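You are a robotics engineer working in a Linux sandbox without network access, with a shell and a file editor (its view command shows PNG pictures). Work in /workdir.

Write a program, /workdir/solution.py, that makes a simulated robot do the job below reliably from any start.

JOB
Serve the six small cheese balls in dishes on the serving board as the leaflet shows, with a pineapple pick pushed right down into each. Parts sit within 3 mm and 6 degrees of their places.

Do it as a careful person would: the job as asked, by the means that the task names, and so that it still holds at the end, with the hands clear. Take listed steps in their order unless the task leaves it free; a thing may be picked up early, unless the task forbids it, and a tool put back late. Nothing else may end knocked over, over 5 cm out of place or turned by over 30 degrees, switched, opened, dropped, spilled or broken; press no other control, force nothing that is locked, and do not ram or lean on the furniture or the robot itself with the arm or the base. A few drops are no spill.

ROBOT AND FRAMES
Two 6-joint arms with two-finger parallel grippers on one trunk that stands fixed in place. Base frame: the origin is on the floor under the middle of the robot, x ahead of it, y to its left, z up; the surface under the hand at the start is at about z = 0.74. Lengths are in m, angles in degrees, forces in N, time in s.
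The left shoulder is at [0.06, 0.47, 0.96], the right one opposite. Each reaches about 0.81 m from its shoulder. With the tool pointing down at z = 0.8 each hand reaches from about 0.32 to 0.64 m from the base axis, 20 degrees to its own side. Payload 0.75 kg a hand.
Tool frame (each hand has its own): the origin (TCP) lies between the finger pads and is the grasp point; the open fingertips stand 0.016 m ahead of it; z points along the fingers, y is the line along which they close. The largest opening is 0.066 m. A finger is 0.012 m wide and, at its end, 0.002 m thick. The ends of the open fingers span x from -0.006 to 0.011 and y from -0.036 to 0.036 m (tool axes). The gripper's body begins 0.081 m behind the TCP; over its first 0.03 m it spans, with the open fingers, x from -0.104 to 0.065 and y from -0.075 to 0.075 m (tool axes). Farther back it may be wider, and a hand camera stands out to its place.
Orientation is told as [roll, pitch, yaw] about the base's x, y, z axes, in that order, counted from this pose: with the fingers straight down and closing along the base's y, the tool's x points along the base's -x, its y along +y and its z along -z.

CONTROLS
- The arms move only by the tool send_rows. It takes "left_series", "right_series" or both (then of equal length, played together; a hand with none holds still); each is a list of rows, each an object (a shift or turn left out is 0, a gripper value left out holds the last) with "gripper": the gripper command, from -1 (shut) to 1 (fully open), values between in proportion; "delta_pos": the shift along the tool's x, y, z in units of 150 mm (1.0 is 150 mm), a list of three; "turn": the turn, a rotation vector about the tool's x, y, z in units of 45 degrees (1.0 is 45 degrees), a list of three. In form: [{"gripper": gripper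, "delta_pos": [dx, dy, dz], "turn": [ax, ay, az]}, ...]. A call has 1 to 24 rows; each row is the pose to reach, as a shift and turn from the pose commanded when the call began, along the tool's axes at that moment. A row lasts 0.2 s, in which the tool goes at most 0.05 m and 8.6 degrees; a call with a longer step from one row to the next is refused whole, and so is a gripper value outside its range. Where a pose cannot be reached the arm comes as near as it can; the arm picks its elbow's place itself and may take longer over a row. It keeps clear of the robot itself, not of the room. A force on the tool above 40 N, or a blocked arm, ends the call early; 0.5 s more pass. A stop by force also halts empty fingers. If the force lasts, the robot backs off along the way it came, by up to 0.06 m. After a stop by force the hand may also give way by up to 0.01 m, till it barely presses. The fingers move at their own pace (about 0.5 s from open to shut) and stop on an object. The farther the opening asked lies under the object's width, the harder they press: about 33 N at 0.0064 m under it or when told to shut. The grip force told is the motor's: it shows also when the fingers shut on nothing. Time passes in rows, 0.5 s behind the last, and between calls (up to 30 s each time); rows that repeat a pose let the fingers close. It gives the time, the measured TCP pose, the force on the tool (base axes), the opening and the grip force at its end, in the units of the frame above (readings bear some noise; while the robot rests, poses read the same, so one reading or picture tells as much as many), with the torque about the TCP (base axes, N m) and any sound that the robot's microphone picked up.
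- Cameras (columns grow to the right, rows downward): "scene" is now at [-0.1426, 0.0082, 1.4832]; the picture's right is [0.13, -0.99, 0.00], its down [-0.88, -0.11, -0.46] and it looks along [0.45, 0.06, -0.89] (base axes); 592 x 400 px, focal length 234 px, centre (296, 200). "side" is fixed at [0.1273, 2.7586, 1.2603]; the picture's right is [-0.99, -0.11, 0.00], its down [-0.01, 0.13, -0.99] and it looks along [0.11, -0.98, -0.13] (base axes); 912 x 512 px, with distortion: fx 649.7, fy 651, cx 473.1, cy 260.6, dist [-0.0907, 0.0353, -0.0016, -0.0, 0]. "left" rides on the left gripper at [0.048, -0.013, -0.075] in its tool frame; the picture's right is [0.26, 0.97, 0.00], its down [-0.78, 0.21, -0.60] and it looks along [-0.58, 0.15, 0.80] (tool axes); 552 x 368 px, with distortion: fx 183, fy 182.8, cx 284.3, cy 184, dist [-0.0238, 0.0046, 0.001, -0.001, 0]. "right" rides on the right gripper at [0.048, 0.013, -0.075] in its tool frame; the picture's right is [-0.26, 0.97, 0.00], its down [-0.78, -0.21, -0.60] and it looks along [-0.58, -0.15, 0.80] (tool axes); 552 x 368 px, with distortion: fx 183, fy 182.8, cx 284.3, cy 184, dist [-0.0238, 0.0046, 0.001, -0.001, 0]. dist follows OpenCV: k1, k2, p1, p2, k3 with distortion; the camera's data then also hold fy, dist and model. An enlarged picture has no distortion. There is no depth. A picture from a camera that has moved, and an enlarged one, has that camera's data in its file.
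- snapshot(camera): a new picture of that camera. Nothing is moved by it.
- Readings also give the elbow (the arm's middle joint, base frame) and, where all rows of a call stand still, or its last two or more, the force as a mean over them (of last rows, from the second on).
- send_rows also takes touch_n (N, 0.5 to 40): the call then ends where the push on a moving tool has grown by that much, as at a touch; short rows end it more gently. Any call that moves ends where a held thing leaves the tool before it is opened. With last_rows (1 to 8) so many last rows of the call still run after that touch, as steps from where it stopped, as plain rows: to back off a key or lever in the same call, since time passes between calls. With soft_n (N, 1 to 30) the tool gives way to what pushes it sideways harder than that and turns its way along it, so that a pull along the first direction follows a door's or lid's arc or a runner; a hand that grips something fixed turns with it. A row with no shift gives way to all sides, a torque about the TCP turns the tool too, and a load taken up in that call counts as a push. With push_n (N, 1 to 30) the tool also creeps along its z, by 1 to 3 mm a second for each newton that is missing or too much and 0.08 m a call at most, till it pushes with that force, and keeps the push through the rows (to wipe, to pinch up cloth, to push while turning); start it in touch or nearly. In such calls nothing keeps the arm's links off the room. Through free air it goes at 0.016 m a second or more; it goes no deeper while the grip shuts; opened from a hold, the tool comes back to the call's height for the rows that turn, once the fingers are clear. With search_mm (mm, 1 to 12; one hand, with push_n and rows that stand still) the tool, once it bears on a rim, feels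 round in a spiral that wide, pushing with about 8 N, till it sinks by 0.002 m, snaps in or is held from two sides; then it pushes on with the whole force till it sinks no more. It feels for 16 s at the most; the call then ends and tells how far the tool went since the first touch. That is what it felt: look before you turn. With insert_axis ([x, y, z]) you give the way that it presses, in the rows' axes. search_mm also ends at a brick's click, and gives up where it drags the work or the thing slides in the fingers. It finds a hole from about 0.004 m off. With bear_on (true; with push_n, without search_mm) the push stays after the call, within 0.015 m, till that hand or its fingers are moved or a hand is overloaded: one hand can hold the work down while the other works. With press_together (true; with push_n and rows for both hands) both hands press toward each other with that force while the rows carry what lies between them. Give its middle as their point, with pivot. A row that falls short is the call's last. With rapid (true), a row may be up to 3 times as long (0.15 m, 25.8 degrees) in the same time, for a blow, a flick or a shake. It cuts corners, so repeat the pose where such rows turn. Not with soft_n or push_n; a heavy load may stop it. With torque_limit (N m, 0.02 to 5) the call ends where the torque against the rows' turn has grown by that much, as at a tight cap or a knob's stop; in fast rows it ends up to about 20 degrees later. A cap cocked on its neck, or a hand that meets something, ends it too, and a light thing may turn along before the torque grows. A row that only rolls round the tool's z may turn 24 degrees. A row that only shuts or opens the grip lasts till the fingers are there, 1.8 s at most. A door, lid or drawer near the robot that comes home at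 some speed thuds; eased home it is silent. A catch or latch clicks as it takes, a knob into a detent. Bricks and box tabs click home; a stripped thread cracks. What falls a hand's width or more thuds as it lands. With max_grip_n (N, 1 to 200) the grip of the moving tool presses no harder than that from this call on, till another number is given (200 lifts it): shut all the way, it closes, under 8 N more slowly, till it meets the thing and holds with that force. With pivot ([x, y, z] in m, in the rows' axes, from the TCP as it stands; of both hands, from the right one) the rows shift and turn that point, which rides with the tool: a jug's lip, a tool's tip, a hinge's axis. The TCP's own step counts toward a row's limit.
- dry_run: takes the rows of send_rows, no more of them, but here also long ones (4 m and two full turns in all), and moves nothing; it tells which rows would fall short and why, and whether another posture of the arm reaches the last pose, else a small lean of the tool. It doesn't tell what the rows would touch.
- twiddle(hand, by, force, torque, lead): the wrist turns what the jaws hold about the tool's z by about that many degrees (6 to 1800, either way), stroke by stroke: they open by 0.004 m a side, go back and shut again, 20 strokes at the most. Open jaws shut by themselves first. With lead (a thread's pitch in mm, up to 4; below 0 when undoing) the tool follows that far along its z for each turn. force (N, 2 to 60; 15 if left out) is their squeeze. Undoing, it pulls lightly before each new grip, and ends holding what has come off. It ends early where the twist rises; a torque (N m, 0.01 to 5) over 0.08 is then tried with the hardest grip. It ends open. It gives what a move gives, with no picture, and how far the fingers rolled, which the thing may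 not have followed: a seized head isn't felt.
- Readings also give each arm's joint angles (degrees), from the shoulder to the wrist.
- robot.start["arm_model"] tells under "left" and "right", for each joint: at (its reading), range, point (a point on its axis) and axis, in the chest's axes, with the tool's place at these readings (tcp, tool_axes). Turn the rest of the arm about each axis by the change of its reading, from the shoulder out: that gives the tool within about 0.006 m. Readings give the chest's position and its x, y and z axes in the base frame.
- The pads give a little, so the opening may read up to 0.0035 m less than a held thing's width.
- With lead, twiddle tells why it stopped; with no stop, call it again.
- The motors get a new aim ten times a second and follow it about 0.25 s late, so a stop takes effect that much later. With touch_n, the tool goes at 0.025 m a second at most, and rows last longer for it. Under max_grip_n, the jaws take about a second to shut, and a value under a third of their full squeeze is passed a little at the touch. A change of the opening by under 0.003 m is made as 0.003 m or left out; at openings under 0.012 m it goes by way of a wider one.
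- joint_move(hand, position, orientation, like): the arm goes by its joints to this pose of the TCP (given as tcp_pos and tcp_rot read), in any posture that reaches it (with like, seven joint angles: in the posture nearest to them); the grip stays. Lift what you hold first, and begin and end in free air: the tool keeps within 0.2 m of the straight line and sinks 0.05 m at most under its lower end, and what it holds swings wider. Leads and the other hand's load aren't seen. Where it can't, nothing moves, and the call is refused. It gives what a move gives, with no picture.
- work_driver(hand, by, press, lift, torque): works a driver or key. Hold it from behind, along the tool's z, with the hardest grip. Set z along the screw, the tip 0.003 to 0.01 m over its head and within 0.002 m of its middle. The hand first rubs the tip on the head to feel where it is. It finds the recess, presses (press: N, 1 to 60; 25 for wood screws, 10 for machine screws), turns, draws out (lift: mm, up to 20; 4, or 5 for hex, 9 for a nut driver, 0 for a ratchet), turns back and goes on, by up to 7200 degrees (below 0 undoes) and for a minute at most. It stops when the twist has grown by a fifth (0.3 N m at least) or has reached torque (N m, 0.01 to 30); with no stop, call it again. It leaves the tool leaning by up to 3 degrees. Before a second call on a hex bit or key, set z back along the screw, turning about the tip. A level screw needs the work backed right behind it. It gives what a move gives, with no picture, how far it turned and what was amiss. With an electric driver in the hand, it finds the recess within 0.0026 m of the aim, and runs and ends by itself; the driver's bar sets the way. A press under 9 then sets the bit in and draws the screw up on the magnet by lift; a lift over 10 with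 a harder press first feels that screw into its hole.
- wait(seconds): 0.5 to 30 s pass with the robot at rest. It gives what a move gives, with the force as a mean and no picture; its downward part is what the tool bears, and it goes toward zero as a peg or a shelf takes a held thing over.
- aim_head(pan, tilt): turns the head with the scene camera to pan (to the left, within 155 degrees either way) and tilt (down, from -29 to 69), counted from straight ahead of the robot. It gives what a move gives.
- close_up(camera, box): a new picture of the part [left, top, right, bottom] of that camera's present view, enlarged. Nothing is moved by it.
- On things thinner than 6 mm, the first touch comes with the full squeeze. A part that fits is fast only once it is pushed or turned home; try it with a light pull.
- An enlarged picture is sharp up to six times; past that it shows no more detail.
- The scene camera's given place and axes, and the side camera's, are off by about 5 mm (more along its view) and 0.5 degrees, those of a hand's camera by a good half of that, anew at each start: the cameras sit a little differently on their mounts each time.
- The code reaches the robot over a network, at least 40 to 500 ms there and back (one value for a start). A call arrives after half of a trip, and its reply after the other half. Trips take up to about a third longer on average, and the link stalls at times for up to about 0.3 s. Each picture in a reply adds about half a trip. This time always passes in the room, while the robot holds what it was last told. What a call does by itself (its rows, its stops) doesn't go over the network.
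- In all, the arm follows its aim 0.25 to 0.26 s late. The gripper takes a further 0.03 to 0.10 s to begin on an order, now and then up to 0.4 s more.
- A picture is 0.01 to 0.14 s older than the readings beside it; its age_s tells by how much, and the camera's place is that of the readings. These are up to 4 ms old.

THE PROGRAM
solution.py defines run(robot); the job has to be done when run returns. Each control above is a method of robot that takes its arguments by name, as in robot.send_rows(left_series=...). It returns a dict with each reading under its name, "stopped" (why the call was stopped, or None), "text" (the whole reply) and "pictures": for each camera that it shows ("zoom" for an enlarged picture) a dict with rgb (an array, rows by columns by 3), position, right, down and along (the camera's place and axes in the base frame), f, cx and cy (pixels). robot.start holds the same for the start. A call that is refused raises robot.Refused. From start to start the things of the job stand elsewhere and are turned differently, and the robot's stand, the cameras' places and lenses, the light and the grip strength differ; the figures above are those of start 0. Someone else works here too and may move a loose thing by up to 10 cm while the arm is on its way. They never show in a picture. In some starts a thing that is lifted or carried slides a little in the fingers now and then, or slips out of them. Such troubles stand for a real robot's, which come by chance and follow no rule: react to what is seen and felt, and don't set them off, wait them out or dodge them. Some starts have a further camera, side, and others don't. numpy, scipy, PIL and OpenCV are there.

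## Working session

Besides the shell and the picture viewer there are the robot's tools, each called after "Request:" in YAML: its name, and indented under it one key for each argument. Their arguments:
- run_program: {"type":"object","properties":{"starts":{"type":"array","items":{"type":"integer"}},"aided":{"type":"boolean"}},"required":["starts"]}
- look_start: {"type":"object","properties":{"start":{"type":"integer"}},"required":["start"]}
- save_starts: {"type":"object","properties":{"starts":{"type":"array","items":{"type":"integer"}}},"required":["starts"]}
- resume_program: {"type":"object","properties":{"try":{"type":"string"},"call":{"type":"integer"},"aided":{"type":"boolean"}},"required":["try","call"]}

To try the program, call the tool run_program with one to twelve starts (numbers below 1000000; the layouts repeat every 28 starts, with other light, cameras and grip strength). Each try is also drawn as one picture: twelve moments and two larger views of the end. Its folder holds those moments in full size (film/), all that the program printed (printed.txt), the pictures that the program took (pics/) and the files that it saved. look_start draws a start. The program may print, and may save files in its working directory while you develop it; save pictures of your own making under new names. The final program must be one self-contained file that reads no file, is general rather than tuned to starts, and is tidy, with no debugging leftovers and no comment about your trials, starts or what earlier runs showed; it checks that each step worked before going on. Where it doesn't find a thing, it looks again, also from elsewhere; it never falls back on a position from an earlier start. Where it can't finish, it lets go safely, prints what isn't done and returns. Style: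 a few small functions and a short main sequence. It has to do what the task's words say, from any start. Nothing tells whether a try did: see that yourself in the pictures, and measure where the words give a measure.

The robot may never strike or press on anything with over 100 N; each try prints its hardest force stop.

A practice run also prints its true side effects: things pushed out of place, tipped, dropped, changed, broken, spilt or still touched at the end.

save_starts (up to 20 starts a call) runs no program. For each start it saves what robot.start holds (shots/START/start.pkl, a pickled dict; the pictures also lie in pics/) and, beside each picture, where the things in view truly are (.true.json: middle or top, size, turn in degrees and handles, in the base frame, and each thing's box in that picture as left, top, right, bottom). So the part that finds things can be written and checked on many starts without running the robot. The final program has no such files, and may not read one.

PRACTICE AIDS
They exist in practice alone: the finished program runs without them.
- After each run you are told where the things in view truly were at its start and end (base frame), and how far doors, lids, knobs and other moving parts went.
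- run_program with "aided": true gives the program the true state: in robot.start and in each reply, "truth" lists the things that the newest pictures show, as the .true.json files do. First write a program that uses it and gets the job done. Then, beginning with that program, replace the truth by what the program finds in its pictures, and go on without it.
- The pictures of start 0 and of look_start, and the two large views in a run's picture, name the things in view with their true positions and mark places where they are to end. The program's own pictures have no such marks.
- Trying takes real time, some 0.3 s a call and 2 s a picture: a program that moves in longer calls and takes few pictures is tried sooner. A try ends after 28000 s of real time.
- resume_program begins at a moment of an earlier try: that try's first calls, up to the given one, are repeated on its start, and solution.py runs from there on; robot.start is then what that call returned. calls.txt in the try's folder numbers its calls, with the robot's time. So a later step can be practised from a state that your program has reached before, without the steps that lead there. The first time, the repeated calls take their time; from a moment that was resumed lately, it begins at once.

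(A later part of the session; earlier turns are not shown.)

View /workdir/runs/032_start412/film.png

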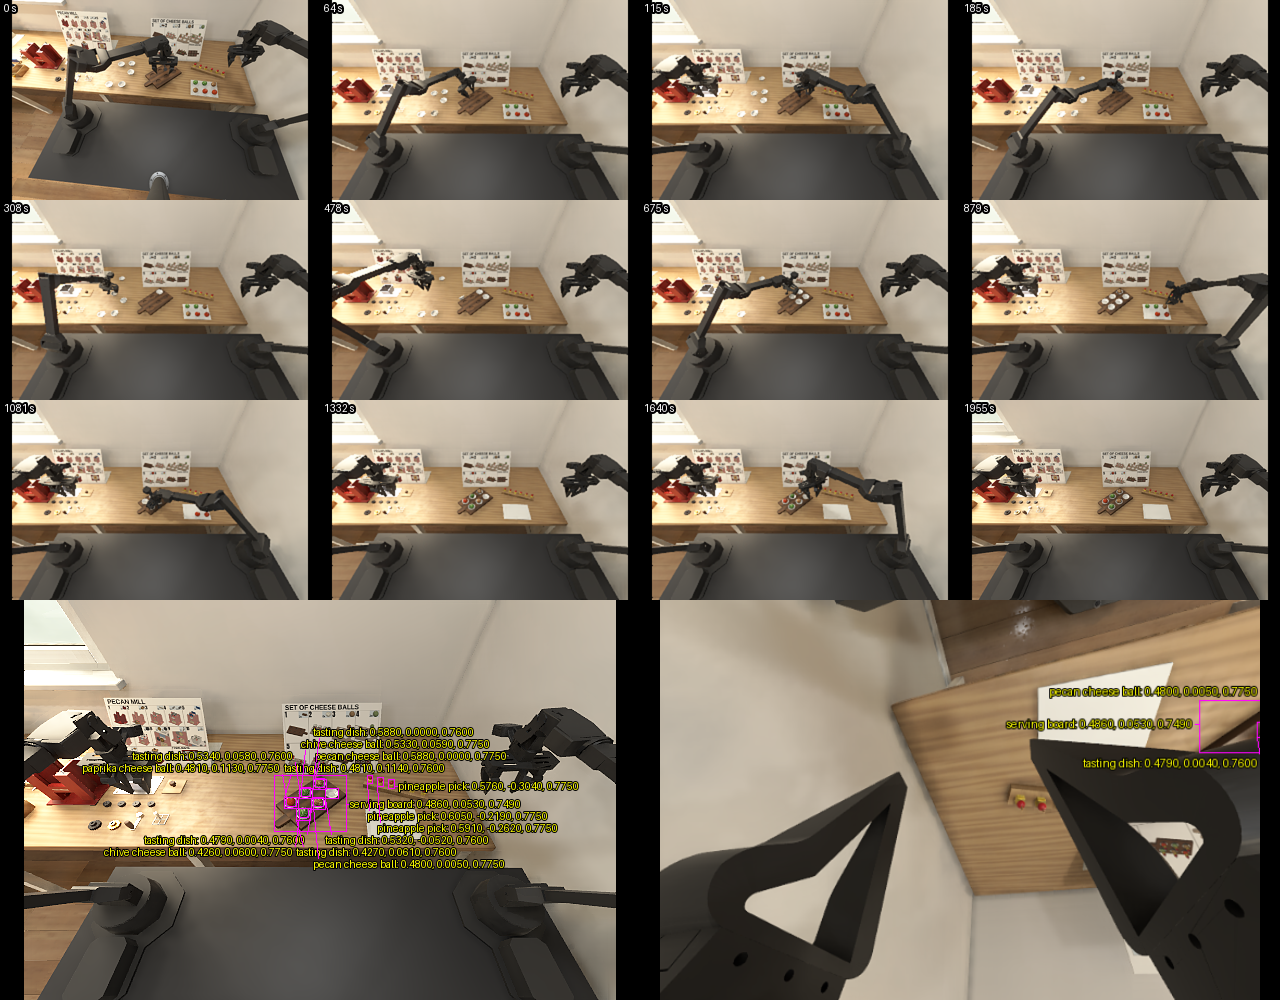

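```bash
cd /workdir && sed -n 420,900p solution.py
```

```text
    red, green, blue = np.median(logs, axis=0)
    if kind is DISH:
        return "dish" if red - blue < 0.5 and green > 4 else None
    if kind is PICK:
        return "pick" if red - green > 0.7 else None
    if red - green < -0.05 and green - blue > 0.3:
        return "chive ball"
    if red - green > 0.75:
        return "paprika ball"
    greens = logs[:, 1].reshape(3, -1)
    speckle = np.median(np.abs(greens - (np.roll(greens, 5, 1) + np.roll(greens, -5, 1)) / 2))
    return "pecan ball" if red - blue > 0.35 and speckle > 0.06 else None


def handle_vote(view, board):
    """Above nil if the picture shows the handle at the board's head rather than at its foot."""
    sides = lattice(np.linspace(0.13, 0.17, 15), [-0.0175, 0.0175], [0]) @ board.axes.T
    tangents = np.tile(1e-4 * board.axes[:, 0], (len(sides), 1))
    head, foot = (view.support(board.place + way * sides, tangents, 0 * tangents, 1.5) for way in (1, -1))
    return head - foot


def find_board(view, dished):
    """Tries the board round the clearest recesses and dishes, at every heading."""
    seeds = spot(view, RECESS, BOARD_TOP, 0.6)[:5]
    if dished:
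        seeds += [Fit(fit.place * [1, 1, 0] + BOARD_TOP * Z, LEVEL) for fit in spot(view, RIM, DISH.seated, 0.4)[:8]]
    shape, best = board_shape(dished), Fit(None, None, 0.0)
    for seed in seeds:
        for seat in SEATS:
            shifted = [piece._replace(cloud=piece.cloud - seat) for piece in shape]
            fit = locate(view, shifted, seed, leeway(0.002 * X, 0.002 * Y, turns=[np.pi * Z]), 0.002, 1)
            if fit.quality > best.quality:
                best = Fit(fit.place - fit.axes @ seat, fit.axes, fit.quality)
    return best


# ---------------------------------------------------------------- the arms

SHOULDERS = {"left": np.array([0.06, 0.47, 0.96]), "right": np.array([0.06, -0.47, 0.96])}
UPPER, FORE, HAND, TIP = np.hypot(0.3, 0.06), 0.3, 0.2, np.array([0.002, 0, 0.017])
FULL_REACH = 0.71  # along the table, from the shoulder
DOWN, WRIST_TO_TOOL = np.diag([-1.0, 1, -1]), np.array([[0, 0, 1.0], [0, 1, 0], [-1, 0, 0]])
# How far each joint stays off its aim under a unit load, when it has turned backward and forward.
LAGS = DEGREE * np.array([[0.17, 1.77, 0.70, 0.17, 0.25, 0.14], [-0.18, 0.28, 0.07, -0.16, -0.12, -0.15]])
SAG = LAGS.mean(0)
GIVE = DEGREE * np.array([0.25, 0.33, 0.3, 0.6, 0.6, 0.6])  # how far each joint yields to one newton metre
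ERROR_SIZES = np.r_[DEGREE * np.array([1, 1, 1, 3, 3, 3, 0.5, 0.5, 0.5]), 0.015, 0.015, 0.005]


def attitude(yaw, lean):
    """The hand's axes with the fingers leaning out of the vertical toward yaw."""
    return euler("ZY", yaw, -lean) @ DOWN


def forward(q):
    """The TCP, from the shoulder, and the hand's axes at these joint angles."""
    upper, fore = euler("ZY", q[0], q[1]), euler("ZY", q[0], q[1] + q[2])
    axes = fore @ euler("XYX", *q[3:]) @ WRIST_TO_TOOL
    return UPPER * upper[:, 0] + FORE * fore[:, 0] + HAND * axes[:, 2], axes


def burden(q):
    """The load on each joint."""
    fore = np.cos(q[1] + q[2])
    return np.array([1, np.cos(q[1]) + 0.55 * fore, 0.25 + fore, 1, 1, 1])


def arm_angles(place, point):
    """Swing, lift and elbow that bring a point, given in the forearm's frame, to a place."""
    (x, y, z), (ahead, aside, up) = place.T, point.T
    out, length = np.sqrt(np.maximum(x**2 + y**2 - aside**2, 1e-6)), np.hypot(ahead, up)
    bend = np.arccos(np.clip((out**2 + z**2 - UPPER**2 - length**2) / (2 * UPPER * length), -1, 1))
    lift = -np.arctan2(z, out) - np.arctan2(length * np.sin(bend), UPPER + length * np.cos(bend))
    return np.stack([np.arctan2(y, x) - np.arctan2(aside, out), lift, bend + np.arctan2(up, ahead)], -1)


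def inverse(place, axes):
    q = arm_angles(place - HAND * axes[..., 2], FORE * X)
    wrist = np.swapaxes(euler("ZY", q[..., 0], q[..., 1] + q[..., 2]), -1, -2) @ axes @ WRIST_TO_TOOL.T
    return np.concatenate([q, Rotation.from_matrix(wrist).as_euler("XYX")], -1)


class Arm:
    """One arm, moved by where its fingertips truly are, with its joints' sag and friction made up for."""

    def __init__(self, robot, side, on_snap):
        self.robot, self.side, self.shoulder, self.on_snap = robot, side, SHOULDERS[side], on_snap
        self.errors = np.zeros(12)  # joint offsets, turn of the camera, shift against the head camera
        self.aim, self.parked = None, False
        self.load = self.lean = self.source = None  # the held part in the hand's frame, its upright lean, its origin
        self.note(robot.start)
        self.lens = View(robot.start["pictures"][side])
        place, axes = forward(self.q)
        self.mount = axes.T @ (self.lens.eye - self.shoulder - place), axes.T @ self.lens.axes
        self.eye = self.mount[0] - TIP

    def pose(self, q, errors):
        place, axes = forward(q + errors[:6])
        return self.shoulder + errors[9:] + place + axes @ TIP, axes

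    def camera(self, q, errors):
        place, axes = self.pose(q, errors)
        axes = axes @ turn(errors[6:9])
        return place + axes @ self.eye, axes @ self.mount[1]

    def joints(self, place, axes):
        return inverse(place - axes @ TIP - self.shoulder - self.errors[9:], axes) - self.errors[:6]

    def grasp_point(self, kind, place, axes):
        """Where the fingertips go to hold a part; at the end of the arm's reach they bite only half as deep."""
        far = norm((place - self.shoulder)[:2]) > FULL_REACH
        return place + kind.bite / (2 if far else 1) * axes[..., 2]

    def settle(self, tcp, axes):
        self.q = inverse(tcp - self.shoulder, axes)
        self.place, self.axes = self.pose(self.q, self.errors)

    def note(self, reply):
        self.width = reply[self.side + "_grip_width"]
        self.settle(np.array(reply[self.side + "_tcp_pos"]),
                    euler("xyz", *np.radians(reply[self.side + "_tcp_rot"])) @ DOWN)

    def look(self, points=None, mask=True):
        """A picture, enlarged to these points, with the fingers masked out."""
        self.lens.eye, self.lens.axes = self.camera(self.q, self.errors)
        box = [0, 0, *self.lens.rgb.shape[1::-1]] if points is None else self.lens.box(points)
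        view = View(self.robot.close_up(camera=self.side, box=box)["pictures"]["zoom"])
        axes = view.axes @ self.mount[1].T
        self.settle(view.eye - axes @ self.mount[0], axes)
        view.eye, view.axes = self.camera(self.q, self.errors)
        return view.without([self.place + piece.cloud @ self.axes.T for piece in fingers(self.width, 0.075) if mask])

    def send(self, aims, width=None, **options):
        place, axes = self.aim
        moves = np.array([np.r_[axes.T @ (p - place) / 0.15, turn_of(axes.T @ a) / (45 * DEGREE)] for p, a in aims])
        shares = np.linspace(0, 1, int(norm(moves[0]) / 0.18) + 2)[1:-1]  # a long first row is split up
        rows = [{"delta_pos": move[:3], "turn": move[3:]} for move in np.r_[np.outer(shares, moves[0]), moves].tolist()]
        if width:
            rows[0]["gripper"] = min(width / 0.033 - 1, 1)
        reply = self.robot.send_rows(**{self.side + "_series": rows}, **options)
        self.note(reply)
        self.aim = aims[-1]
        if "snap" in (reply.get("heard") or ""):
            self.on_snap(self.place)
        if self.load and ("left the tool" in (reply["stopped"] or "") or self.width < self.load.kind.width - 0.005):
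            self.load, reply["stopped"] = None, reply["stopped"] or "the part has slipped out"
        if reply["stopped"] or "out of reach" in reply["text"]:
            self.aim = forward(self.q - SAG * burden(self.q))
            raise Trouble(reply["stopped"] or "the hand cannot go there")

    def grip(self, width, **options):
        self.send([self.aim], width, **options)

    def let_go(self, width):
        self.load = None
        self.grip(width)
        self.rise(self.place[2] + 0.045)

    def path(self, place, axes, count):
        """Joint angles along the straight line to a pose; the wrist's joints turn evenly, so it never locks."""
        t = np.linspace(0, 1, count + 1)[:, None]
        share, offsets = t * t * (3 - 2 * t), self.errors[:6]
        wrist = (self.q + offsets + share * (self.joints(place, axes) - self.q))[:, 3:]
        tips = FORE * X + euler("XYX", *wrist.T) @ WRIST_TO_TOOL @ (HAND * Z + TIP)
        places = self.place + share * (place - self.place) - self.shoulder - self.errors[9:]
        return np.c_[arm_angles(places, tips), wrist] - offsets

    def step(self, place, axes, pace=0.025):
        """One move, each joint aimed ahead by its lag."""
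        attitudes = Rotation.from_matrix([forward(q)[1] for q in self.path(place, axes, 20)])
        spin = 20 * (attitudes[:-1].inv() * attitudes[1:]).magnitude().max()
        path = self.path(place, axes, int(max(1.5 * norm(place - self.place) / pace, spin / 0.09)) + 1)
        rates = np.diff(path, axis=0)
        moving = np.abs(rates).sum(0) > DEGREE * np.array([0.025, 0.03, 0.04, 0.1, 0.1, 0.1])
        lags = np.where(moving, np.where(rates > 0, LAGS[1], LAGS[0]), SAG)
        rows = [*zip(path, np.r_[lags[:1], lags]), *[(path[-1], lags[-1])] * 2, (path[-1], SAG)]
        aims = [forward(q - lag * burden(q)) for q, lag in rows]
        self.parked = False
        for first in range(0, len(aims), 19):
            self.send(aims[first:first + 19])

    def press(self, place, axes, force):
        """Bears straight down at a pose with that force; aiming lower would also push sideways."""
        q = self.joints(place, axes)
        sinks = np.array([place[2] - self.pose(q + 1e-4 * unit, self.errors)[0][2] for unit in np.eye(6)]) / 1e-4
        lags = np.where(np.abs(sinks) > 0.03, np.where(sinks > 0, LAGS[1], LAGS[0]), SAG) * burden(q)
        self.send([forward(q - lags + GIVE * sinks * force * share) for share in (0.6, 0.7, 0.8, 0.9, 1, 1)])

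    def go(self, place, axes, within=0.003, tries=4, pace=0.025):
        """Moves until the readings are within that distance of the place."""
        lead = np.zeros(3)
        for _ in range(tries):
            aligned = norm(turn_of(self.axes.T @ axes)) < DEGREE
            if aligned and norm((place - self.place) * [1, 1, 0.7]) < within:
                return
            self.step(place + lead, self.axes if aligned else axes, pace)
            lead = np.clip(lead + 0.4 * (place - self.place), -0.003, 0.003)
        if norm(place - self.place) > 2 * within + 0.004:
            raise Trouble("the hand does not get there")

    def rise(self, height):
        if self.place[2] < height - 0.005:
            self.step(self.place + (height - self.place[2]) * Z, self.axes, pace=0.015)

    def travel(self, place, axes, height):
        """Up to the height, across, and down to the place."""
        if norm((place - self.place)[:2]) > 0.03:
            self.rise(height)
            self.step(np.r_[place[:2], max(height, place[2])], axes)
        self.go(place, axes, within=0.004)

    def park(self):
        if self.parked:
            return
        place = self.shoulder + [0.24, 0, 0.09]
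        if self.aim is not None:
            self.rise(0.88)
            self.step(place, attitude(0, 0))
        self.note(self.robot.joint_move(hand=self.side, position=place.tolist(), orientation=[0, 0, 0],
                                        like=[0, -20, 0, 115, 0, 80, 0]))
        self.aim, self.parked = (place - self.shoulder, attitude(0, 0)), True

    def find_fingertips(self):
        """Learns where the camera sits against the fingers."""
        shape = fingers(self.width, 0.03)
        around = self.place + lattice([-0.015, 0.015], [-0.055, 0.055], [-0.02, 0.01]) @ self.axes.T
        fit = locate(self.look(around, mask=False), shape, Fit(self.place, self.axes), leeway(*0.011 * LEVEL), 0.0012)
        if fit.quality > 0.6:
            self.eye = self.eye - self.axes.T @ (fit.place - self.place)
        return fit.quality > 0.6

    def learn(self, sightings, board):
        """Solves for the arm's errors from the board's poses in the camera's frame."""
        def misfit(scaled):
            rows = [scaled]
            for q, place, axes in sightings:
                eye, frame = self.camera(q, scaled * ERROR_SIZES)
                rows += [(eye + frame @ place - board.place) / 0.0007,
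                         turn_of(frame @ axes @ board.axes.T) / (0.25 * DEGREE)]
            return np.concatenate(rows)
        result = least_squares(misfit, self.errors / ERROR_SIZES, loss="soft_l1", f_scale=2)
        self.errors = result.x * ERROR_SIZES
        self.place, self.axes = self.pose(self.q, self.errors)
        return np.abs(result.fun[12:]).reshape(-1, 6).max(1)


# ---------------------------------------------------------------- choosing postures

LEANS, ALL_LEANS = DEGREE * np.arange(-50, 51, 5), DEGREE * np.arange(-130, 131, 10)
STEEP = -32 * DEGREE  # a pick held at a lean below this is only set into its ball, at any yaw, and then taken anew
EDGE_ON = 42 * DEGREE  # a dish held at a lean above this shows too flat to be aimed at its recess
LOWEST = DEGREE * np.array([-110, -170, 17, -135, 12, -160])
HIGHEST = DEGREE * np.array([110, -8.5, 158, 135, 115, 160])
EASY = DEGREE * np.array([10, 6.5, 28, 60, 15, 40])
GRIPPER = np.r_[lattice(np.linspace(-0.106, 0.063, 5), np.linspace(-0.075, 0.075, 7), [-0.098, -0.128]),
                lattice([-0.035, 0.035], [-0.035, 0.035], [-0.217]), lattice([0], [-0.04, 0.04], [0])]
ROBOT_FRONT, ROBOT_TOP = 0.183, 0.895
SKEW = 0.2  # the slope of a dish's rim from one finger to the other at which it can no longer be held
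HOPELESS = 100
MOST_MOVES, MOST_TROUBLES = 90, 8  # in all; in a row
Move = namedtuple("Move", "cost arm part lean seat goal")


def barrier(margin, easy):
    """A cost that is nil while the margin is easy and hopeless once it is gone."""
    return 3 * np.clip(1 - margin / easy, 0, None)**2 + HOPELESS * (margin < 0)


class Job:
    def __init__(self, robot):
        self.robot, self.arms = robot, [Arm(robot, side, self.note_snap) for side in SHOULDERS]
        self.board = self.leaflet = self.lens = None
        self.handle_votes = 0.0
        self.layers = [0] * len(SEATS)  # how many parts are checked and done on each seat
        self.dishes = SEATS.copy()  # where they stand on the board, within the play of their recesses
        self.parts = []  # the other parts as last seen, the surest first
        self.checks, self.absences, self.snapped = Counter(), Counter(), set()
        self.mistaken = []  # places where no part was after all
        self.vacated, self.rack = [], []  # places that dishes and balls have left; that picks have left
        self.troubles, self.goal = 0, None
        self.chance = np.random.default_rng(0)

    def seat(self, index, kind):
        return (self.board.place + self.board.axes @ SEATS[index]) * [1, 1, 0] + kind.seated * Z

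    def seat_under(self, place, within=0.012):
        return next((k for k in range(len(SEATS)) if norm((self.seat(k, DISH) - place)[:2]) < within), None)

    def origin(self, part):
        """The seat on which a part is the next layer, if any."""
        seat = self.seat_under(part.place)
        return seat if seat is not None and self.layers[seat] == part.kind.layer else None

    def off_board(self, places):
        """How far these places are outside the board and its handle."""
        local = ((places - self.board.place) @ self.board.axes)[..., :2]
        slab, handle = np.abs(local) - [0.125, 0.08], np.abs(local - [0.125, 0]) - [0.06, 0.0175]
        return np.minimum(slab.max(-1), handle.max(-1))

    def on_board(self, place):
        return self.off_board(place) < 0.005

    def note_snap(self, place):
        self.snapped |= {self.seat_under(place)} - {None}

    def standing(self):
        """The kind and place of every part that is known to stand somewhere."""
        done = [(kind, self.seat(k, kind)) for k, count in enumerate(self.layers) for kind in LAYERS[:count]]
        return done + [(part.kind, part.place) for part in self.parts]

    def strain(self, arm, places, axes):
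        """How awkward these hand poses are for the joints, and how near they bring the gripper to anything."""
        q = arm.joints(places, axes)
        cost = barrier(np.minimum(q - LOWEST, HIGHEST - q), EASY).sum(1)
        points = places[:, None] + GRIPPER @ axes.transpose(0, 2, 1)
        front = np.maximum(points[:, :-2, 0] - arm.errors[9] - ROBOT_FRONT, points[:, :-2, 2] - ROBOT_TOP)
        ahead, aside, up = np.moveaxis((points - self.leaflet.place) @ self.leaflet.axes, -1, 0)
        leaflet = np.maximum(0.36 * up - ahead, np.abs(aside) - 0.21)
        cost += barrier(front.min(1), 0.015) + barrier(leaflet.min(1) + 0.01, 0.045)
        gaps = points[:, :-2, 2] - BOARD_TOP
        for kind, place in self.standing():
            near = norm(points[:, :-2, :2] - place[:2], axis=-1) < kind.width / 2 + 0.02
            gaps = np.where(near, np.minimum(gaps, points[:, :-2, 2] - place[2] - kind.top), gaps)
        return cost + barrier(gaps.min(1) - 0.004, 0.02)

    def crowding(self, kind, place, ends):
        """How near these fingertips, round a part at that place, come to other parts and to the board's side."""
        gaps = [norm((ends - other)[..., :2], axis=-1) - neighbour.width / 2
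                for neighbour, other in self.standing() if norm((other - place)[:2]) > 0.02]
        gap = np.min(gaps + [self.off_board(ends) + self.on_board(place)], axis=(0, 2))
        return 8 * np.clip(1 - gap / 0.012, 0, 1)

    def postures(self, arm, kind, place, axes, leans=LEANS, putting=False):
        """For each lean that it has once the part is upright, the cost and the axes of the best hand to hold it."""
        outward = np.arctan2(*(place - arm.shoulder)[1::-1])
        lean, count = lattice(leans, np.arange(-18, 18)).T
        yaw = 10 * DEGREE * count + twist(turn(outward * Z), fall(axes).T @ axes)
        hands = fall(axes) @ attitude(outward + yaw, lean)
        tips = arm.grasp_point(kind, place, hands)
        high = arm.joints(tips * [1, 1, 0] + kind.travel * Z, hands)
        cost = self.strain(arm, tips, hands) + barrier(np.minimum(high - LOWEST, HIGHEST - high), EASY / 2).sum(1)
        cost += HOPELESS * ((kind is PICK) & (count % 9 > 0) & ~(putting & (lean < STEEP)))
        cost += HOPELESS * (kind is DISH and putting) * (lean > EDGE_ON)
        cost += self.crowding(kind, place, tips[:, None] + kind.opening / 2 * hands[:, None, :, 1] * [[-1], [1]])
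        cost += barrier(0.3 - np.abs(hands[:, 2, 1]), 0.3) + 0.5 * yaw**2
        cost += (kind is DISH) * barrier(SKEW - 0.05 - np.abs(hands[..., 1] @ axes[:, 2]), 0.12)
        cost += ((np.arctan2(-hands[:, 2, 0], -hands[:, 2, 2]) / DEGREE - 22) / (12 if kind is PICK else 20))**2
        cost = (cost + self.chance.random(len(cost)) * min(self.troubles, 3)).reshape(len(leans), -1)
        return cost.min(1), hands.reshape(*cost.shape, 3, 3)[np.arange(len(leans)), cost.argmin(1)]

    def putting(self, arm, kind, seat):
        """For each lean, the cost of holding a part over a seat."""
        return self.postures(arm, kind, self.seat(seat, kind), self.board.axes, putting=True)[0]

    def holder(self):
        return next((arm for arm in self.arms if arm.load), None)

    def moves(self, kind, parts, waiting):
        """For each waiting seat that can be served, the best move: straight there or by way of another seat."""
        holder, taken = self.holder(), {self.seat_under(part.place) for part in self.parts}
        free = [k for k, count in enumerate(self.layers) if count == kind.layer and k not in taken]
        staying = self.snapped | {k for k, layer in self.checks if layer == kind.layer}
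        puts = {(arm, k): self.putting(arm, kind, k) for arm in self.arms for k in set(free) | set(waiting)}
        if holder:
            takes = [(holder, holder.load, None, np.where(LEANS == holder.lean, 0, HOPELESS))]
        else:
            takes = [(arm, part, self.origin(part), self.postures(arm, kind, part.place, part.axes)[0])
                     for arm in self.arms for part in parts]

        def options(goal):
            detours = {via: 2 + min((puts[arm, via] + puts[arm, goal]).min() for arm in self.arms)
                       for via in free if goal in free}
            for seat, further in {**detours, goal: 0}.items():
                for arm, part, origin, cost in takes:
                    if origin == seat or seat in free and origin not in staying:
                        costs = cost + puts[arm, seat] + further
                        yield Move(costs.min(), arm, part, LEANS[costs.argmin()], seat, goal)

        best = [min(options(goal), key=lambda move: move.cost, default=None) for goal in waiting]
        return sorted((move for move in best if move and move.cost < HOPELESS), key=lambda move: move.cost)

    def choose(self, kind, parts, waiting):
        """A fallen part goes first, to its easiest seat; then the seat that was begun, or else the hardest one."""
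        fallen = [part for part in parts if tilt(part.axes) > FALLEN and not self.holder()]
        moves = self.moves(kind, fallen, waiting)[:1] if fallen else self.moves(kind, parts, waiting)
        return next((move for move in moves if move.goal == self.goal), moves[-1] if moves else None)

    def clearings(self, part):
        """Clear places for a part: the vacated ones, and for a pick, as nothing else is left, those by the board."""
        middle = lattice(np.arange(0.28, 0.6, 0.07), np.arange(-0.12, 0.13, 0.08), [BALL.loose - BALL.foot])
        places = self.vacated + [place for place in middle if part.kind is PICK and self.off_board(place) > 0.04]
        others = self.rack + [place for _, place in self.standing() if place is not part.place]
        height = part.kind.foot if tilt(part.axes) < 6 * DEGREE else part.kind.width / 2
        return [place + height * Z for place in places if all(norm((place - other)[:2]) > 0.06 for other in others)]

    def shifts(self, part):
        """The ways to lay a part on a clear place: cost, arm, lean, and the part's turn and place there."""
        kind, free = part.kind, [k for k, count in enumerate(self.layers) if count == part.kind.layer]
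        puts = {arm: np.min([self.putting(arm, kind, k) for k in free], axis=0) for arm in self.arms}
        for arm in self.arms:
            costs, hands = self.postures(arm, kind, part.place, part.axes, ALL_LEANS)
            for place in self.clearings(part) if costs.min() < HOPELESS else []:
                for spin in turn(np.arange(0, 360, 30)[:, None] * DEGREE * Z):
                    laying = self.strain(arm, place[None], spin @ hands[None, costs.argmin()])[0]
                    if laying < HOPELESS:
                        onward = [self.postures(one, kind, place, spin @ part.axes)[0] + puts[one] for one in self.arms]
                        yield costs.min() + laying + np.min(onward), arm, ALL_LEANS[costs.argmin()], spin, place

    # ------------------------------------------------------------ finding things

    def park(self, but=None):
        for arm in self.arms:
            if arm is not but:
                arm.park()

    def head_view(self, *points):
        return View(self.robot.close_up(camera="scene", box=self.lens.box(np.array(points)))["pictures"]["zoom"])

    def table_view(self, y):
        return self.head_view([0.19, y, TABLE], [0.84, y, TABLE])

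    def hand_views(self):
        """Pictures from high up, of what the robot's own front hides from its head."""
        for x, y, lean in ((0.3, 0.3, -25), (0.33, 0.08, -10), (0.5, 0.25, 5)):
            for arm in self.arms:
                self.park(but=arm)
                place = np.array([x, y * np.sign(arm.shoulder[1]), 0.97])
                arm.travel(place, attitude(np.arctan2(*(place - arm.shoulder)[1::-1]) / 2, lean * DEGREE), 0.97)
                yield arm.look()

    def dished(self):
        return [k for k, count in enumerate(self.layers) if count]

    def find_board(self):
        self.park()
        for y in (0.03, 0.2, -0.15):
            view = self.table_view(y)
            fit = find_board(view, self.dished())
            if fit.quality > 0.4:
                ahead = fit.axes[:, 0] @ self.board.axes[:, 0] if self.board else handle_vote(view, fit)
                self.board = fit if ahead > 0 else about_face(fit)
                return
        raise Trouble("the board is not found")

    def find_dishes(self):
        """Tells by the board's outline how the dishes stand in their recesses, and if another has fallen into one."""
        self.find_board()
        view = self.head_view(*self.board.place + ring(0.19, 0))
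        view = view.without([body(kind, place) for kind, place in self.standing() if kind is not DISH])
        spread = leeway(0.004 * X, 0.004 * Y, 0.02 * (self.board.place - view.eye), turns=[2 * DEGREE * Z])
        dishes = [body(DISH, self.seat(k, DISH)) for k in self.dished()]
        board = locate(view.without(dishes, 0.003), [SLAB, HANDLE], self.board, spread)
        for k in self.dished():
            guess = Fit(board.place + board.axes @ SEATS[k] + RIM_UP * Z, LEVEL)
            fit = locate(view, DISH.shape, guess, leeway(0.004 * X, 0.004 * Y))
            self.dishes[k] = SEATS[k] + (min(fit.quality, board.quality) > 0.5) * (fit.place - guess.place) @ board.axes
            if self.layers[k] == 1 and fit.quality < 0.8:
                upper = locate(view, DISH.shape, Fit(guess.place + NESTED, LEVEL),
                               leeway(0.003 * X, 0.003 * Y, turns=15 * DEGREE * LEVEL[:2]))
                if upper.quality > max(fit.quality + 0.15, 0.75):
                    self.parts.append(Part("dish", DISH, self.seat(k, DISH) + NESTED, LEVEL))

    def poses(self, view, kind, fit):
        """The poses that a part which shows like that may have: on a seat, where it is kept, or where it fell."""
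        raised = view.at_height(fit.place, kind.seated)
        if kind is not PICK:
            return [fit._replace(place=raised) if self.on_board(raised) else fit]
        low, high = (view.at_height(fit.place + CHERRY_UP * Z, floor + PICK.width / 2) for floor in (TABLE, BOARD_TOP))
        lying = [lying_pick(view, cherry, 0.001, DEGREE) for cherry in ([high] if self.on_board(high) else [low, high])]
        poses = [pose._replace(quality=pose.quality - doubt) for pose, doubt in zip(lying, (0.08, 0.2))]
        seated = self.seat_under(raised) is not None
        if seated or not self.on_board(fit.place):
            spread = leeway(0.001 * X, 0.001 * Y, turns=[45 * DEGREE * Z])
            poses.append(locate(view, PICK.shape, Fit(raised, LEVEL) if seated else fit, spread, 0.0005))
        return poses

    def foreign(self, kind, place):
        """Whether what seems to be at that place is printed on the leaflet, or is food beyond the work place."""
        ahead, aside, _ = (place - self.leaflet.place) @ self.leaflet.axes
        return ahead > 0 and abs(aside) < 0.22 + 0.2 * ahead or kind is not DISH and abs(place[1]) > 0.555
```

```bash
cd /workdir && sed -n 900,1390p solution.py
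```

```text
        return ahead > 0 and abs(aside) < 0.22 + 0.2 * ahead or kind is not DISH and abs(place[1]) > 0.555

    def credit(self, fit):
        return fit.quality - 0.25 * sum(norm(fit.place - place) < 0.01 for place in self.mistaken)

    def parts_in(self, view, kind):
        """The parts of a kind that show in a view and are not done yet."""
        for seen in spot(view, kind.shape[0], kind.loose, (0.6, 0.42, 0.33)[kind.layer]):
            name = name_of(view, kind, seen)
            seat = self.seat_under(view.at_height(seen.place, kind.seated), 0.025 if kind is BALL else 0.012)
            if name and not self.foreign(kind, seen.place) and (seat is None or self.layers[seat] == kind.layer):
                fit = max(self.poses(view, kind, seen), key=self.credit)
                if (self.credit(fit) if seat is None else fit.quality) > 0.35:
                    yield Part(name, kind, fit.place, fit.axes, self.credit(fit))

    def tipped_dishes_in(self, view):
        """The dishes in a view that lean on something."""
        view = view.without([body(kind, place) for kind, place in self.standing()], 0.004)
        spots = [fit.place for fit in pale_spots(view) if not self.foreign(DISH, fit.place)]
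        for fit in (tipped_dish(view, place) for place in spots[:3]):
            if self.credit(fit) > 0.65 and name_of(view, DISH, fit):
                yield Part("dish", DISH, fit.place, fit.axes, self.credit(fit))

    def knows(self, name):
        return self.holder() or any(part.name == name for part in self.parts)

    def survey(self, name, kind):
        """Finds the board and the parts afresh; if none shows, looks with the hands as well."""
        def add(view):
            for part in self.parts_in(view, kind):
                if all(norm((part.place - other.place)[:2]) > 0.028 for other in self.parts):
                    self.parts.append(part)
            if kind is DISH and len(self.dished()) + len(self.parts) + bool(self.holder()) < len(SEATS):
                self.parts += self.tipped_dishes_in(view)
            self.parts.sort(key=lambda part: -part.quality)
            return self.knows(name)

        self.parts = []
        self.find_dishes()
        if not [add(self.table_view(y)) for y in (0.33, -0.28)][-1] and not any(map(add, self.hand_views())):
            self.mistaken = []
            raise Trouble(f"no {name} is found")

    # ------------------------------------------------------------ calibration

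    def sight_board(self, arm, yaw, lean, height):
        """Looks at the board from one attitude; gives the joint angles and the board's pose before the camera."""
        toward = (self.board.place - arm.shoulder) * [1, 1, 0]
        axes = attitude(np.arctan2(toward[1], toward[0]) + yaw, lean)
        places = self.board.place + height * Z - np.linspace(0, 0.4, 21)[:, None] * toward
        costs = self.strain(arm, places, np.tile(axes, (len(places), 1, 1))) + np.linspace(0, 6, 21)
        if costs.min() > HOPELESS:
            return None
        arm.travel(places[costs.argmin()], axes, BOARD_TOP + 0.11)
        view = arm.look()
        spread = np.r_[swings(self.board.place - view.eye, 7 * DEGREE * LEVEL), leeway(*0.012 * LEVEL)]
        fit = locate(view, board_shape(), self.board, spread, 0.003)
        if fit.quality > 0.35:
            self.handle_votes += handle_vote(view, fit)
            return arm.q, view.axes.T @ (fit.place - view.eye), view.axes.T @ fit.axes

    def calibrate(self, arm):
        self.park(but=arm)
        sightings, fingertips_found = [], False
        for yaw, lean, height in ((0, 25, 0.16), (-50, 20, 0.11), (50, 20, 0.11), (0, 30, 0.07), (-25, 5, 0.08),
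                                  (70, 30, 0.08), (-70, 30, 0.08), (25, 10, 0.12), (0, 15, 0.14)):
            sighting = self.sight_board(arm, yaw * DEGREE, lean * DEGREE, height)
            fingertips_found = fingertips_found or arm.find_fingertips()
            if sighting:
                sightings.append(sighting)
                if (arm.learn(sightings, self.board) < 4).sum() >= 6 and fingertips_found:
                    return
        raise Trouble("the pictures of the board do not agree")

    def prepare(self):
        self.park()
        self.robot.aim_head(pan=0, tilt=50)
        self.lens = View(self.robot.close_up(camera="scene", box=[0, 0, 592, 400])["pictures"]["zoom"])
        self.leaflet = locate(self.lens, [LEAFLET], Fit(np.array([0.67, 0.02, TABLE]), LEVEL),
                              leeway(0.15 * X, 0.1 * Y, turns=[12 * DEGREE * Z]), 0.008)
        for _ in range(5):
            try:
                self.find_board()
                before = self.board
                for arm in self.arms:
                    arm.errors = np.zeros(12)
                    self.calibrate(arm)
                self.find_board()
                if norm(self.board.place - before.place) < 0.002:
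                    self.board = self.board if self.handle_votes > 0 else about_face(self.board)
                    return True
            except (Trouble, self.robot.Refused) as trouble:
                print("calibration:", trouble)
        return False

    # ------------------------------------------------------------ measuring from close by

    def held_bodies(self, arm):
        load = arm.load
        return [body(load.kind, arm.place + arm.axes @ load.place, arm.axes @ load.axes)] if load else []

    def measure_board(self, arm):
        view = arm.look().without(self.held_bodies(arm), 0.004)
        spread = leeway(0.008 * X, 0.008 * Y, 0.003 * Z, turns=DEGREE * np.diag([0.7, 0.7, 2]))
        dished = self.dished() + [self.seat_under(part.place) for part in self.parts if part.kind is DISH]
        level = Fit(self.board.place * [1, 1, 0] + BOARD_TOP * Z, turn(heading(self.board.axes) * Z))
        fit = locate(view, board_shape(dished, self.dishes), level, spread, 0.0015)
        if fit.quality < 0.3:
            raise Trouble("the board is no longer where it was")
        self.board = fit

    def measure_stack(self, view, seat, count, lifted=0.0005):
        """The seat and the lowest count parts on it, each measured against the one below."""
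        stack, sunk = [Fit(self.board.place + self.board.axes @ SEATS[seat], self.board.axes)], BOARD_TOP
        for kind in [DISH, SPIKED] if count == len(LAYERS) and seat in self.snapped else LAYERS[:count]:
            base, sunk = stack[-1].place - sunk * Z, kind.seated
            guess = Fit(base + kind.seated * Z, turn(heading(self.board.axes) * Z))
            above = [body(upper, base + upper.seated * Z) for upper in LAYERS[kind.layer + 1:count]]
            clear = view.without(above, 0.003)
            if kind is DISH:
                fit = locate_turned(clear, kind.shape, guess, 0.005 * LEVEL, 15 * DEGREE * LEVEL[:2])
            else:
                shifts = np.diag([0.002, 0.002, 0.01] if kind is PICK else [0.006, 0.006, lifted])
                spread = leeway(*shifts, turns=[] if kind is BALL else DEGREE * np.diag([5, 5, 15]))
                clear = clear.without([ring(0.0243, stack[1].place)], 0.0008, False)
                fit = locate(clear, kind.shape, guess, spread)
            if kind is PICK:
                fit = locate_turned(clear, kind.shape, fit, 0.002 * LEVEL, [45 * DEGREE * Z])
            if fit.quality < 0.3:
                self.absences[seat] += 1
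                if self.absences[seat] > 1:
                    self.reopen(seat, kind.layer)
                raise Trouble("a part does not show on its seat")
            stack.append(fit)
        if count and self.layers[seat]:  # the rim of a seated dish tells the board's height best
            stack[0] = stack[0]._replace(place=view.at_height(stack[0].place, stack[1].place[2] - RIM_UP))
        return stack

    def look_at(self, arm, seat, kind):
        return arm.look(np.r_[self.seat(seat, kind) + sphere(0.03, 40), self.seat(seat, DISH) + sphere(0.036, 40)])

    def measure_seat(self, arm, seat, kind, axes=LEVEL):
        """The stack on a seat, up to the part of this kind, which had those axes before."""
        self.measure_board(arm)
        view = self.look_at(arm, seat, kind)
        *stack, top = self.measure_stack(view, seat, kind.layer + 1)
        return stack + [top._replace(axes=ball_axes(view, top.place, axes)) if kind is BALL else top]

    def measure_load(self, arm, view):
        """Measures the held part, which may have slid in the fingers."""
        load, (x, y, z) = arm.load, arm.axes.T
        guess = Fit(arm.place + arm.axes @ load.place, arm.axes @ load.axes)
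        shifts, turns = [0.007 * x, 0.0015 * y, 0.007 * z], [15 * DEGREE * y, 5 * DEGREE * np.cross(y, Z)]
        if load.kind is DISH:
            fit = locate_turned(view, DISH.shape, guess, shifts, turns)
        elif load.kind is BALL:
            fit = locate(view, BALL.shape, guess, leeway(*shifts))
        else:
            fit = locate_turned(view, HELD_PICK, guess, shifts, turns, gain=0.08)
        if fit.quality < 0.25:
            raise Trouble("the part does not show between the fingers")
        arm.load = load._replace(place=arm.axes.T @ (fit.place - arm.place), axes=arm.axes.T @ fit.axes)
        return fit

    def measure_part(self, arm, part):
        """Measures a part that is not in a dish."""
        kind, shifts = part.kind, np.diag([0.003, 0.003, 0.005])
        if self.on_board(part.place):
            self.measure_board(arm)
        view = arm.look(part.place + sphere(kind.width / 2 + 0.025, 40))
        guess = part if kind is PICK else Fit(part.place, LEVEL)
        fit = locate(view, kind.shape[:1], guess, leeway(0.016 * X, 0.016 * Y, 0.008 * Z), 0.0015)
        if kind is DISH:
            fit = locate_turned(view, DISH.shape, fit, shifts, 20 * DEGREE * LEVEL[:2])
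            if fit.quality < 0.9 or max(tilt(fit.axes), tilt(part.axes)) > 6 * DEGREE:
                fit = tipped_dish(view, part.place - DISH.foot / 2 * part.axes[:, 2], part.axes[:, 2])
        elif kind is BALL:
            fit = locate(view, BALL.shape, fit, leeway(*shifts))
            fit = fit._replace(axes=ball_axes(view, fit.place, part.axes))
        elif tilt(part.axes) > FALLEN:
            fit = lying_pick(view, fit.place + CHERRY_UP * fit.axes[:, 2], 0.01, 20 * DEGREE)
        else:
            fit = locate(view, PICK.shape, fit, leeway(*shifts, turns=DEGREE * np.diag([3, 3, 45])))
        if fit.quality < (0.55, 0.35, 0.5)[kind.layer] or kind is not PICK and name_of(view, kind, fit) != part.name:
            raise Trouble(f"the {part.name} is not where it was seen")
        return fit

    def misfit(self, arm, seat, kind):
        """How far the part on a seat is from sitting well, as a share of what is allowed."""
        *stack, part = self.measure_seat(arm, seat, kind)
        aside = max(norm((part.place - fit.place)[:2]) for fit in stack[:2])
        high = part.place[2] - home_of(kind, stack)[2]
        askew = max(tilt(part.axes), (kind is PICK) * abs(twist(part.axes, self.board.axes)))
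        unclear = (kind is DISH) * 2 * (1 - part.quality)
        return max(aside / (0.0045 if kind is DISH else 0.003), high / 0.004, askew / (6 * DEGREE), unclear)

    # ------------------------------------------------------------ handling

    def hover(self, arm, kind, place, axes, lean, height):
        """Brings the hand over a place, in the best posture with this lean."""
        (cost,), (hand,) = self.postures(arm, kind, place, axes, [lean], putting=bool(arm.load))
        if cost > HOPELESS:
            raise Trouble("the place is out of reach")
        self.park(but=arm)
        arm.travel(arm.grasp_point(kind, place, hand) + height * Z, hand, kind.travel)
        return hand

    def examine(self, arm, part, lean):
        """Measures a part from above, with open fingers; gives it, last, with the stack under it."""
        seat = self.seat_under(part.place)
        self.hover(arm, part.kind, part.place, part.axes, lean, 0.06)
        arm.grip(part.kind.opening)
        self.mistaken.append(part.place)
        if seat is None or part.kind is DISH:
            stack = [self.measure_part(arm, part)]
        else:
            stack = self.measure_seat(arm, seat, part.kind, part.axes)
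        self.mistaken.pop()
        return stack

    def revise(self, arm, part, seen):
        """Notes a part that lies otherwise than thought, so that its move is planned anew; tells if it does."""
        skew = part.kind is DISH and abs(seen.axes[:, 2] @ arm.axes[:, 1]) > SKEW
        beyond = arm.joints(arm.grasp_point(part.kind, seen.place, arm.axes), arm.axes)[1] > HIGHEST[1]
        otherwise = skew or beyond or seen.axes[:, 2] @ part.axes[:, 2] < np.cos(FALLEN)
        if otherwise:
            others = [other for other in self.parts if other is not part]
            self.parts = [part._replace(place=seen.place, axes=seen.axes)] + others
            self.troubles += part.kind is DISH
        return otherwise

    def above_floor(self, kind, tips, hand):
        """These fingertips, raised as far as the board or a dish's rim under them asks."""
        ends = tips + np.outer([-1, 1], (kind.opening / 2 + 0.002) * hand[:, 1])
        rim = any(norm((self.seat(k, DISH) - ends)[:, :2], axis=1).min() < 0.03 for k in self.dished())
        raised = self.on_board(tips) or tips[2] > BOARD_TOP - 0.006 and self.on_board(ends).any()
        floor = self.board.place[2] + 0.0015 + 0.01 * rim if raised else TABLE + 0.002
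        return np.r_[tips[:2], max(tips[2], floor + 0.005 * norm(hand[:2, 2]))]

    def grasp(self, arm, part, seen):
        """Closes the fingers on a part that has been measured; gives its pose between them."""
        kind, hand, fallen = part.kind, fall(part.axes).T @ arm.axes, fall(seen.axes)
        hand = fallen @ turn((kind is PICK) * twist(hand @ DOWN, fallen.T @ seen.axes) * Z) @ hand
        tips = self.above_floor(kind, arm.grasp_point(kind, seen.place, hand), hand)
        arm.go(tips + (kind.top + 0.014) * Z, hand, within=0.002)
        arm.go(tips, hand, within=0.0012, tries=3, pace=0.012)
        arm.grip(0.001, max_grip_n=kind.squeeze)
        if abs(arm.width - kind.width + 0.001) > 0.0035:
            self.mistaken.append(part.place)
            raise Trouble(f"the fingers missed the {part.name}")
        across, tipped = arm.axes[:, 1], fall(seen.axes, 6 * DEGREE)
        return Fit(seen.place - across * ((seen.place - arm.place) @ across),
                   tipped @ turn(heading(tipped.T @ arm.axes @ DOWN) * Z))

    def lift(self, arm, part, held, lean):
        self.parts = [other for other in self.parts if other is not part]
        arm.load = part._replace(place=arm.axes.T @ (held.place - arm.place), axes=arm.axes.T @ held.axes)
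        arm.lean, arm.source = lean, (arm.place, arm.axes)
        if tilt(held.axes) < FALLEN and not self.on_board(held.place):
            (self.rack if part.kind is PICK else self.vacated).append(held.place - part.kind.foot * Z)
        arm.rise(arm.place[2] + part.kind.foot + 0.01)

    def aim(self, arm, seat):
        """Holds the load upright and square over a seat; gives it, last, with the stack under it."""
        kind = arm.load.kind
        square, height = kind is PICK and arm.lean > STEEP, kind.travel - kind.seated + 0.005
        hand = self.hover(arm, kind, self.seat(seat, kind), self.board.axes, arm.lean, height)
        self.measure_board(arm)
        goal = self.seat(seat, kind)
        for _ in range(3):
            arm.go(goal + 0.04 * Z - hand @ arm.load.place, hand)
            view = arm.look(np.r_[goal + sphere(0.036, 40) - 0.015 * kind.layer * Z, arm.place + sphere(0.033, 40)])
            held = self.measure_load(arm, view)
            spin = np.cross(held.axes[:, 2], Z) + square * twist(held.axes, self.board.axes) * Z
            if norm(spin) < 3 * DEGREE:
                break
            hand = turn(spin) @ arm.axes
        view = view.without(self.held_bodies(arm))
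        stack = self.measure_stack(view, seat, kind.layer)
        if tilt(ball_axes(view, stack[-1].place) if kind is PICK else stack[-1].axes) > 8 * DEGREE:
            self.reopen(seat, kind.layer - 1)
            raise Trouble("the part below has tipped")
        return stack + [held]

    def insert(self, arm, seat, tips, hand):
        """Lowers the point of the held pick into the hole of the ball."""
        before = arm.load
        arm.step(tips - 0.016 * Z, hand, pace=0.006)
        self.measure_load(arm, self.look_at(arm, seat, PICK))
        slid = norm(arm.load.place - before.place - PICK.foot * (arm.load.axes - before.axes)[:, 2])
        if arm.place[2] > tips[2] - 0.011 or slid > 0.006:
            raise Trouble("the pick misses the hole")
        arm.load = None

    def put(self, arm, seat, final):
        """Lowers the held part onto a seat; a pick is pushed home only on its final one."""
        part, (*stack, held) = arm.load, self.aim(arm, seat)
        kind, hand, offset = part.kind, arm.axes, held.place - arm.place
        home = home_of(kind, stack)
        mouth = np.r_[stack[-1].place[:2], home[2]] if kind is PICK else home
        start = mouth + (kind.entry - kind.foot) * Z + kind.foot * held.axes[:, 2] - offset
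        arm.go(start, hand, within=0.0016 if kind is BALL else 0.0011, tries=5, pace=0.012)
        if kind is PICK:
            self.insert(arm, seat, start, hand)
        if final:
            self.finish(arm, kind, seat, stack, home - offset, hand)
        else:
            arm.go(mouth - offset + 0.002 * Z, hand, within=0.0015, pace=0.006)
        arm.let_go(kind.release)
        self.parts.insert(0, part._replace(place=self.seat(seat, kind), axes=turn(heading(held.axes) * Z)))

    def push_home(self, arm, seat, tips, hand):
        """Pushes the pick in the fingers down, harder and harder, until it snaps into the ball."""
        arm.go(tips + 0.002 * Z, hand, within=0.0012, tries=2, pace=0.006)
        for force in (3, 6, 10, 15, 20, 25):
            if seat in self.snapped or arm.place[2] < tips[2] - 0.004:
                break
            if 2 * force > PICK.squeeze:
                arm.grip(0.001, max_grip_n=2 * force)
            arm.press(tips + 0.001 * Z, hand, force)
        arm.step(tips + 0.001 * Z, hand, pace=0.006)

    def finish(self, arm, kind, seat, stack, tips, hand):
        """Brings the part in the fingers home; a ball, with its pick or without, is centred just clear of its dish."""
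        if kind is PICK and seat not in self.snapped:
            self.push_home(arm, seat, tips, hand)
        centring = kind is BALL or seat in self.snapped
        arm.go(self.above_floor(DISH, tips + 0.001 * (1 + centring) * Z, hand), hand, within=0.0014, pace=0.006)
        for _ in range(6 * centring):
            _, dish, top = self.measure_stack(self.look_at(arm, seat, kind), seat, kind.layer + 1, lifted=0.004)
            ball = top.place - (kind is PICK) * CUBE_UP * top.axes[:, 2]
            miss = home_of(BALL, stack) - stack[1].place + dish.place + 0.0022 * Z - ball
            spare = arm.place[2] - 0.005 * norm(hand[:2, 2]) - dish.place[2]  # fingers opened below the rim jam in it
            miss[2] = max(miss[2], 0.002 - spare)
            if norm(miss * [1, 1, 0.4]) < 0.0009 and spare > 0.0007:
                break
            arm.go(arm.place + miss, hand, within=0.0009, tries=3, pace=0.006)

    def adjust(self, arm, kind, seat, stack, held):
        """Sets the ball or the pick in the fingers right without lifting it off its seat."""
        spin = turn((kind is PICK) * twist(held.axes, self.board.axes) * Z)
        self.finish(arm, kind, seat, stack, home_of(kind, stack) - spin @ (held.place - arm.place), spin @ arm.axes)
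        arm.let_go(kind.release)

    def put_back(self, arm):
        """Returns the held part to where it was taken from."""
        kind, (place, axes) = arm.load.kind, arm.source
        self.park(but=arm)
        arm.travel(place + 0.03 * Z, axes, kind.travel)
        arm.go(place + 0.028 * Z, axes, within=0.001)
        arm.step(place + 0.002 * Z, axes, pace=0.006)
        arm.let_go(kind.opening)
        self.parts = []

    def shift(self, part):
        """Lays a part that no hand can bring to a seat from where it lies on a better place, better turned."""
        cost, *way = min(self.shifts(part), key=lambda way: way[0], default=[HOPELESS])
        if cost >= HOPELESS or part.kind is PICK and tilt(part.axes) < FALLEN:
            self.mistaken.append(part.place)
            raise Trouble(f"no hand can bring the {part.name} to its seat")
        arm, lean, spin, place = way
        seen = self.examine(arm, part, lean)[-1]
        if self.revise(arm, part, seen):
            return
        held = self.grasp(arm, part, seen)
        there = place + spin @ (arm.place - held.place), spin @ arm.axes
        self.lift(arm, part, held, lean)
        arm.source, others = there, self.parts
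        self.put_back(arm)
        self.parts, self.troubles = [part._replace(place=place, axes=spin @ held.axes)] + others, self.troubles + 1

    # ------------------------------------------------------------ the course of the job

    def check(self, arm, seat, kind):
        """Counts the part on a seat as done if it sits well; the more it took, the less is asked."""
        misfit = self.misfit(arm, seat, kind)
        self.checks[seat, kind.layer] += 1
        tries = self.checks[seat, kind.layer]
        if misfit < min(0.65 + 0.05 * tries, 1) and (kind is not PICK or seat in self.snapped or tries > 2):
            self.layers[seat], self.troubles, self.absences[seat], self.goal = kind.layer + 1, 0, 0, None
            self.parts = [other for other in self.parts if self.seat_under(other.place) != seat]

    def reopen(self, seat, layer):
        """Counts the parts on a seat from this layer up as not done."""
        self.layers[seat], self.absences[seat] = min(self.layers[seat], max(layer, 0)), 0

    def next_step(self):
        """The first step of the leaflet that is not done, with its open seats."""
        for name, kind, seats in STEPS:
            waiting = [seat for seat in seats if self.layers[seat] == kind.layer]
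            if waiting:
                return name, kind, waiting

    def advance(self, name, kind, waiting):
        """Makes one move toward finishing a step."""
        if self.holder() and self.holder().load.name != name:
            self.put_back(self.holder())
        if not self.parts or not self.knows(name):
            self.survey(name, kind)
        parts = [part for part in self.parts if part.name == name][:len(waiting)]
        move = self.choose(kind, parts, waiting)
        if move:
            self.play(move)
        elif self.holder():
            self.put_back(self.holder())
        else:
            self.shift(max(parts, key=lambda part: tilt(part.axes)))

    def play(self, move):
        """Takes a part, seats it and checks it."""
        _, arm, part, lean, seat, self.goal = move
        kind = part.kind
        if not arm.load:
            *stack, seen = self.examine(arm, part, lean)
            if self.revise(arm, part, seen):
                return
            held = self.grasp(arm, part, seen)
            turned = kind is PICK and seat not in self.snapped and abs(twist(seen.axes, self.board.axes)) > FALLEN
            if stack and self.seat_under(part.place) == seat and tilt(seen.axes) < FALLEN and not turned:
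                self.adjust(arm, kind, seat, stack, held)
            else:
                self.lift(arm, part, held, lean)
        final = seat == self.goal and (kind is not PICK or lean > STEEP)
        if arm.load:
            self.put(arm, seat, final)
        if final:
            self.check(arm, seat, kind)

    def inspect(self, seat):
        """Looks at a finished seat once more; it is done only if it still sits well."""
        place = self.seat(seat, PICK)
        costs = {arm: self.postures(arm, PICK, place, self.board.axes)[0] + 3 * arm.parked for arm in self.arms}
        arm = min(costs, key=lambda arm: costs[arm].min())
        self.reopen(seat, PICK.layer)
        self.hover(arm, PICK, place, self.board.axes, LEANS[costs[arm].argmin()], 0.055)
        if self.misfit(arm, seat, PICK) < 0.77:
            self.layers[seat] = len(LAYERS)

    def recover(self):
        """Gets the hands clear after a trouble; a part that keeps giving trouble is put back."""
        self.troubles, self.parts = self.troubles + 1, []
        for arm in self.arms:
            if arm.load and self.troubles % 3 == 0:
                self.put_back(arm)
            elif not arm.load and not arm.parked:
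                arm.let_go(arm.width + 0.007)
        self.park()

    def attempt(self, action, *arguments):
        try:
            action(*arguments)
        except (Trouble, self.robot.Refused) as trouble:
            print("Trouble:", trouble)
            with suppress(Trouble, self.robot.Refused):
                self.recover()

    def serve(self):
        for _ in range(MOST_MOVES):
            step = self.next_step()
            if step and self.troubles <= MOST_TROUBLES:
                self.attempt(self.advance, *step)

    def review(self):
        """Goes over the finished board, where a dish may have shifted in its recess; tells if that left work to do."""
        if self.next_step():
            return False
        self.attempt(self.find_dishes)
        for seat in np.argsort([self.seat(k, DISH)[1] for k in range(len(SEATS))]):
            self.attempt(self.inspect, seat)
        return bool(self.next_step())

    def leave(self):
        """Ends with empty hands, out of the way."""
        if self.holder():
            self.attempt(self.put_back, self.holder())
        self.attempt(self.park)


def run(robot):
    job = Job(robot)
    if job.prepare():
        job.serve()
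        for _ in range(3):
            if not job.review():
                break
            job.serve()
    job.leave()
    step = job.next_step()
    print(f"Not done: {step[0]} on {len(step[2])} seats, and what follows." if step else "All six are served.")
```

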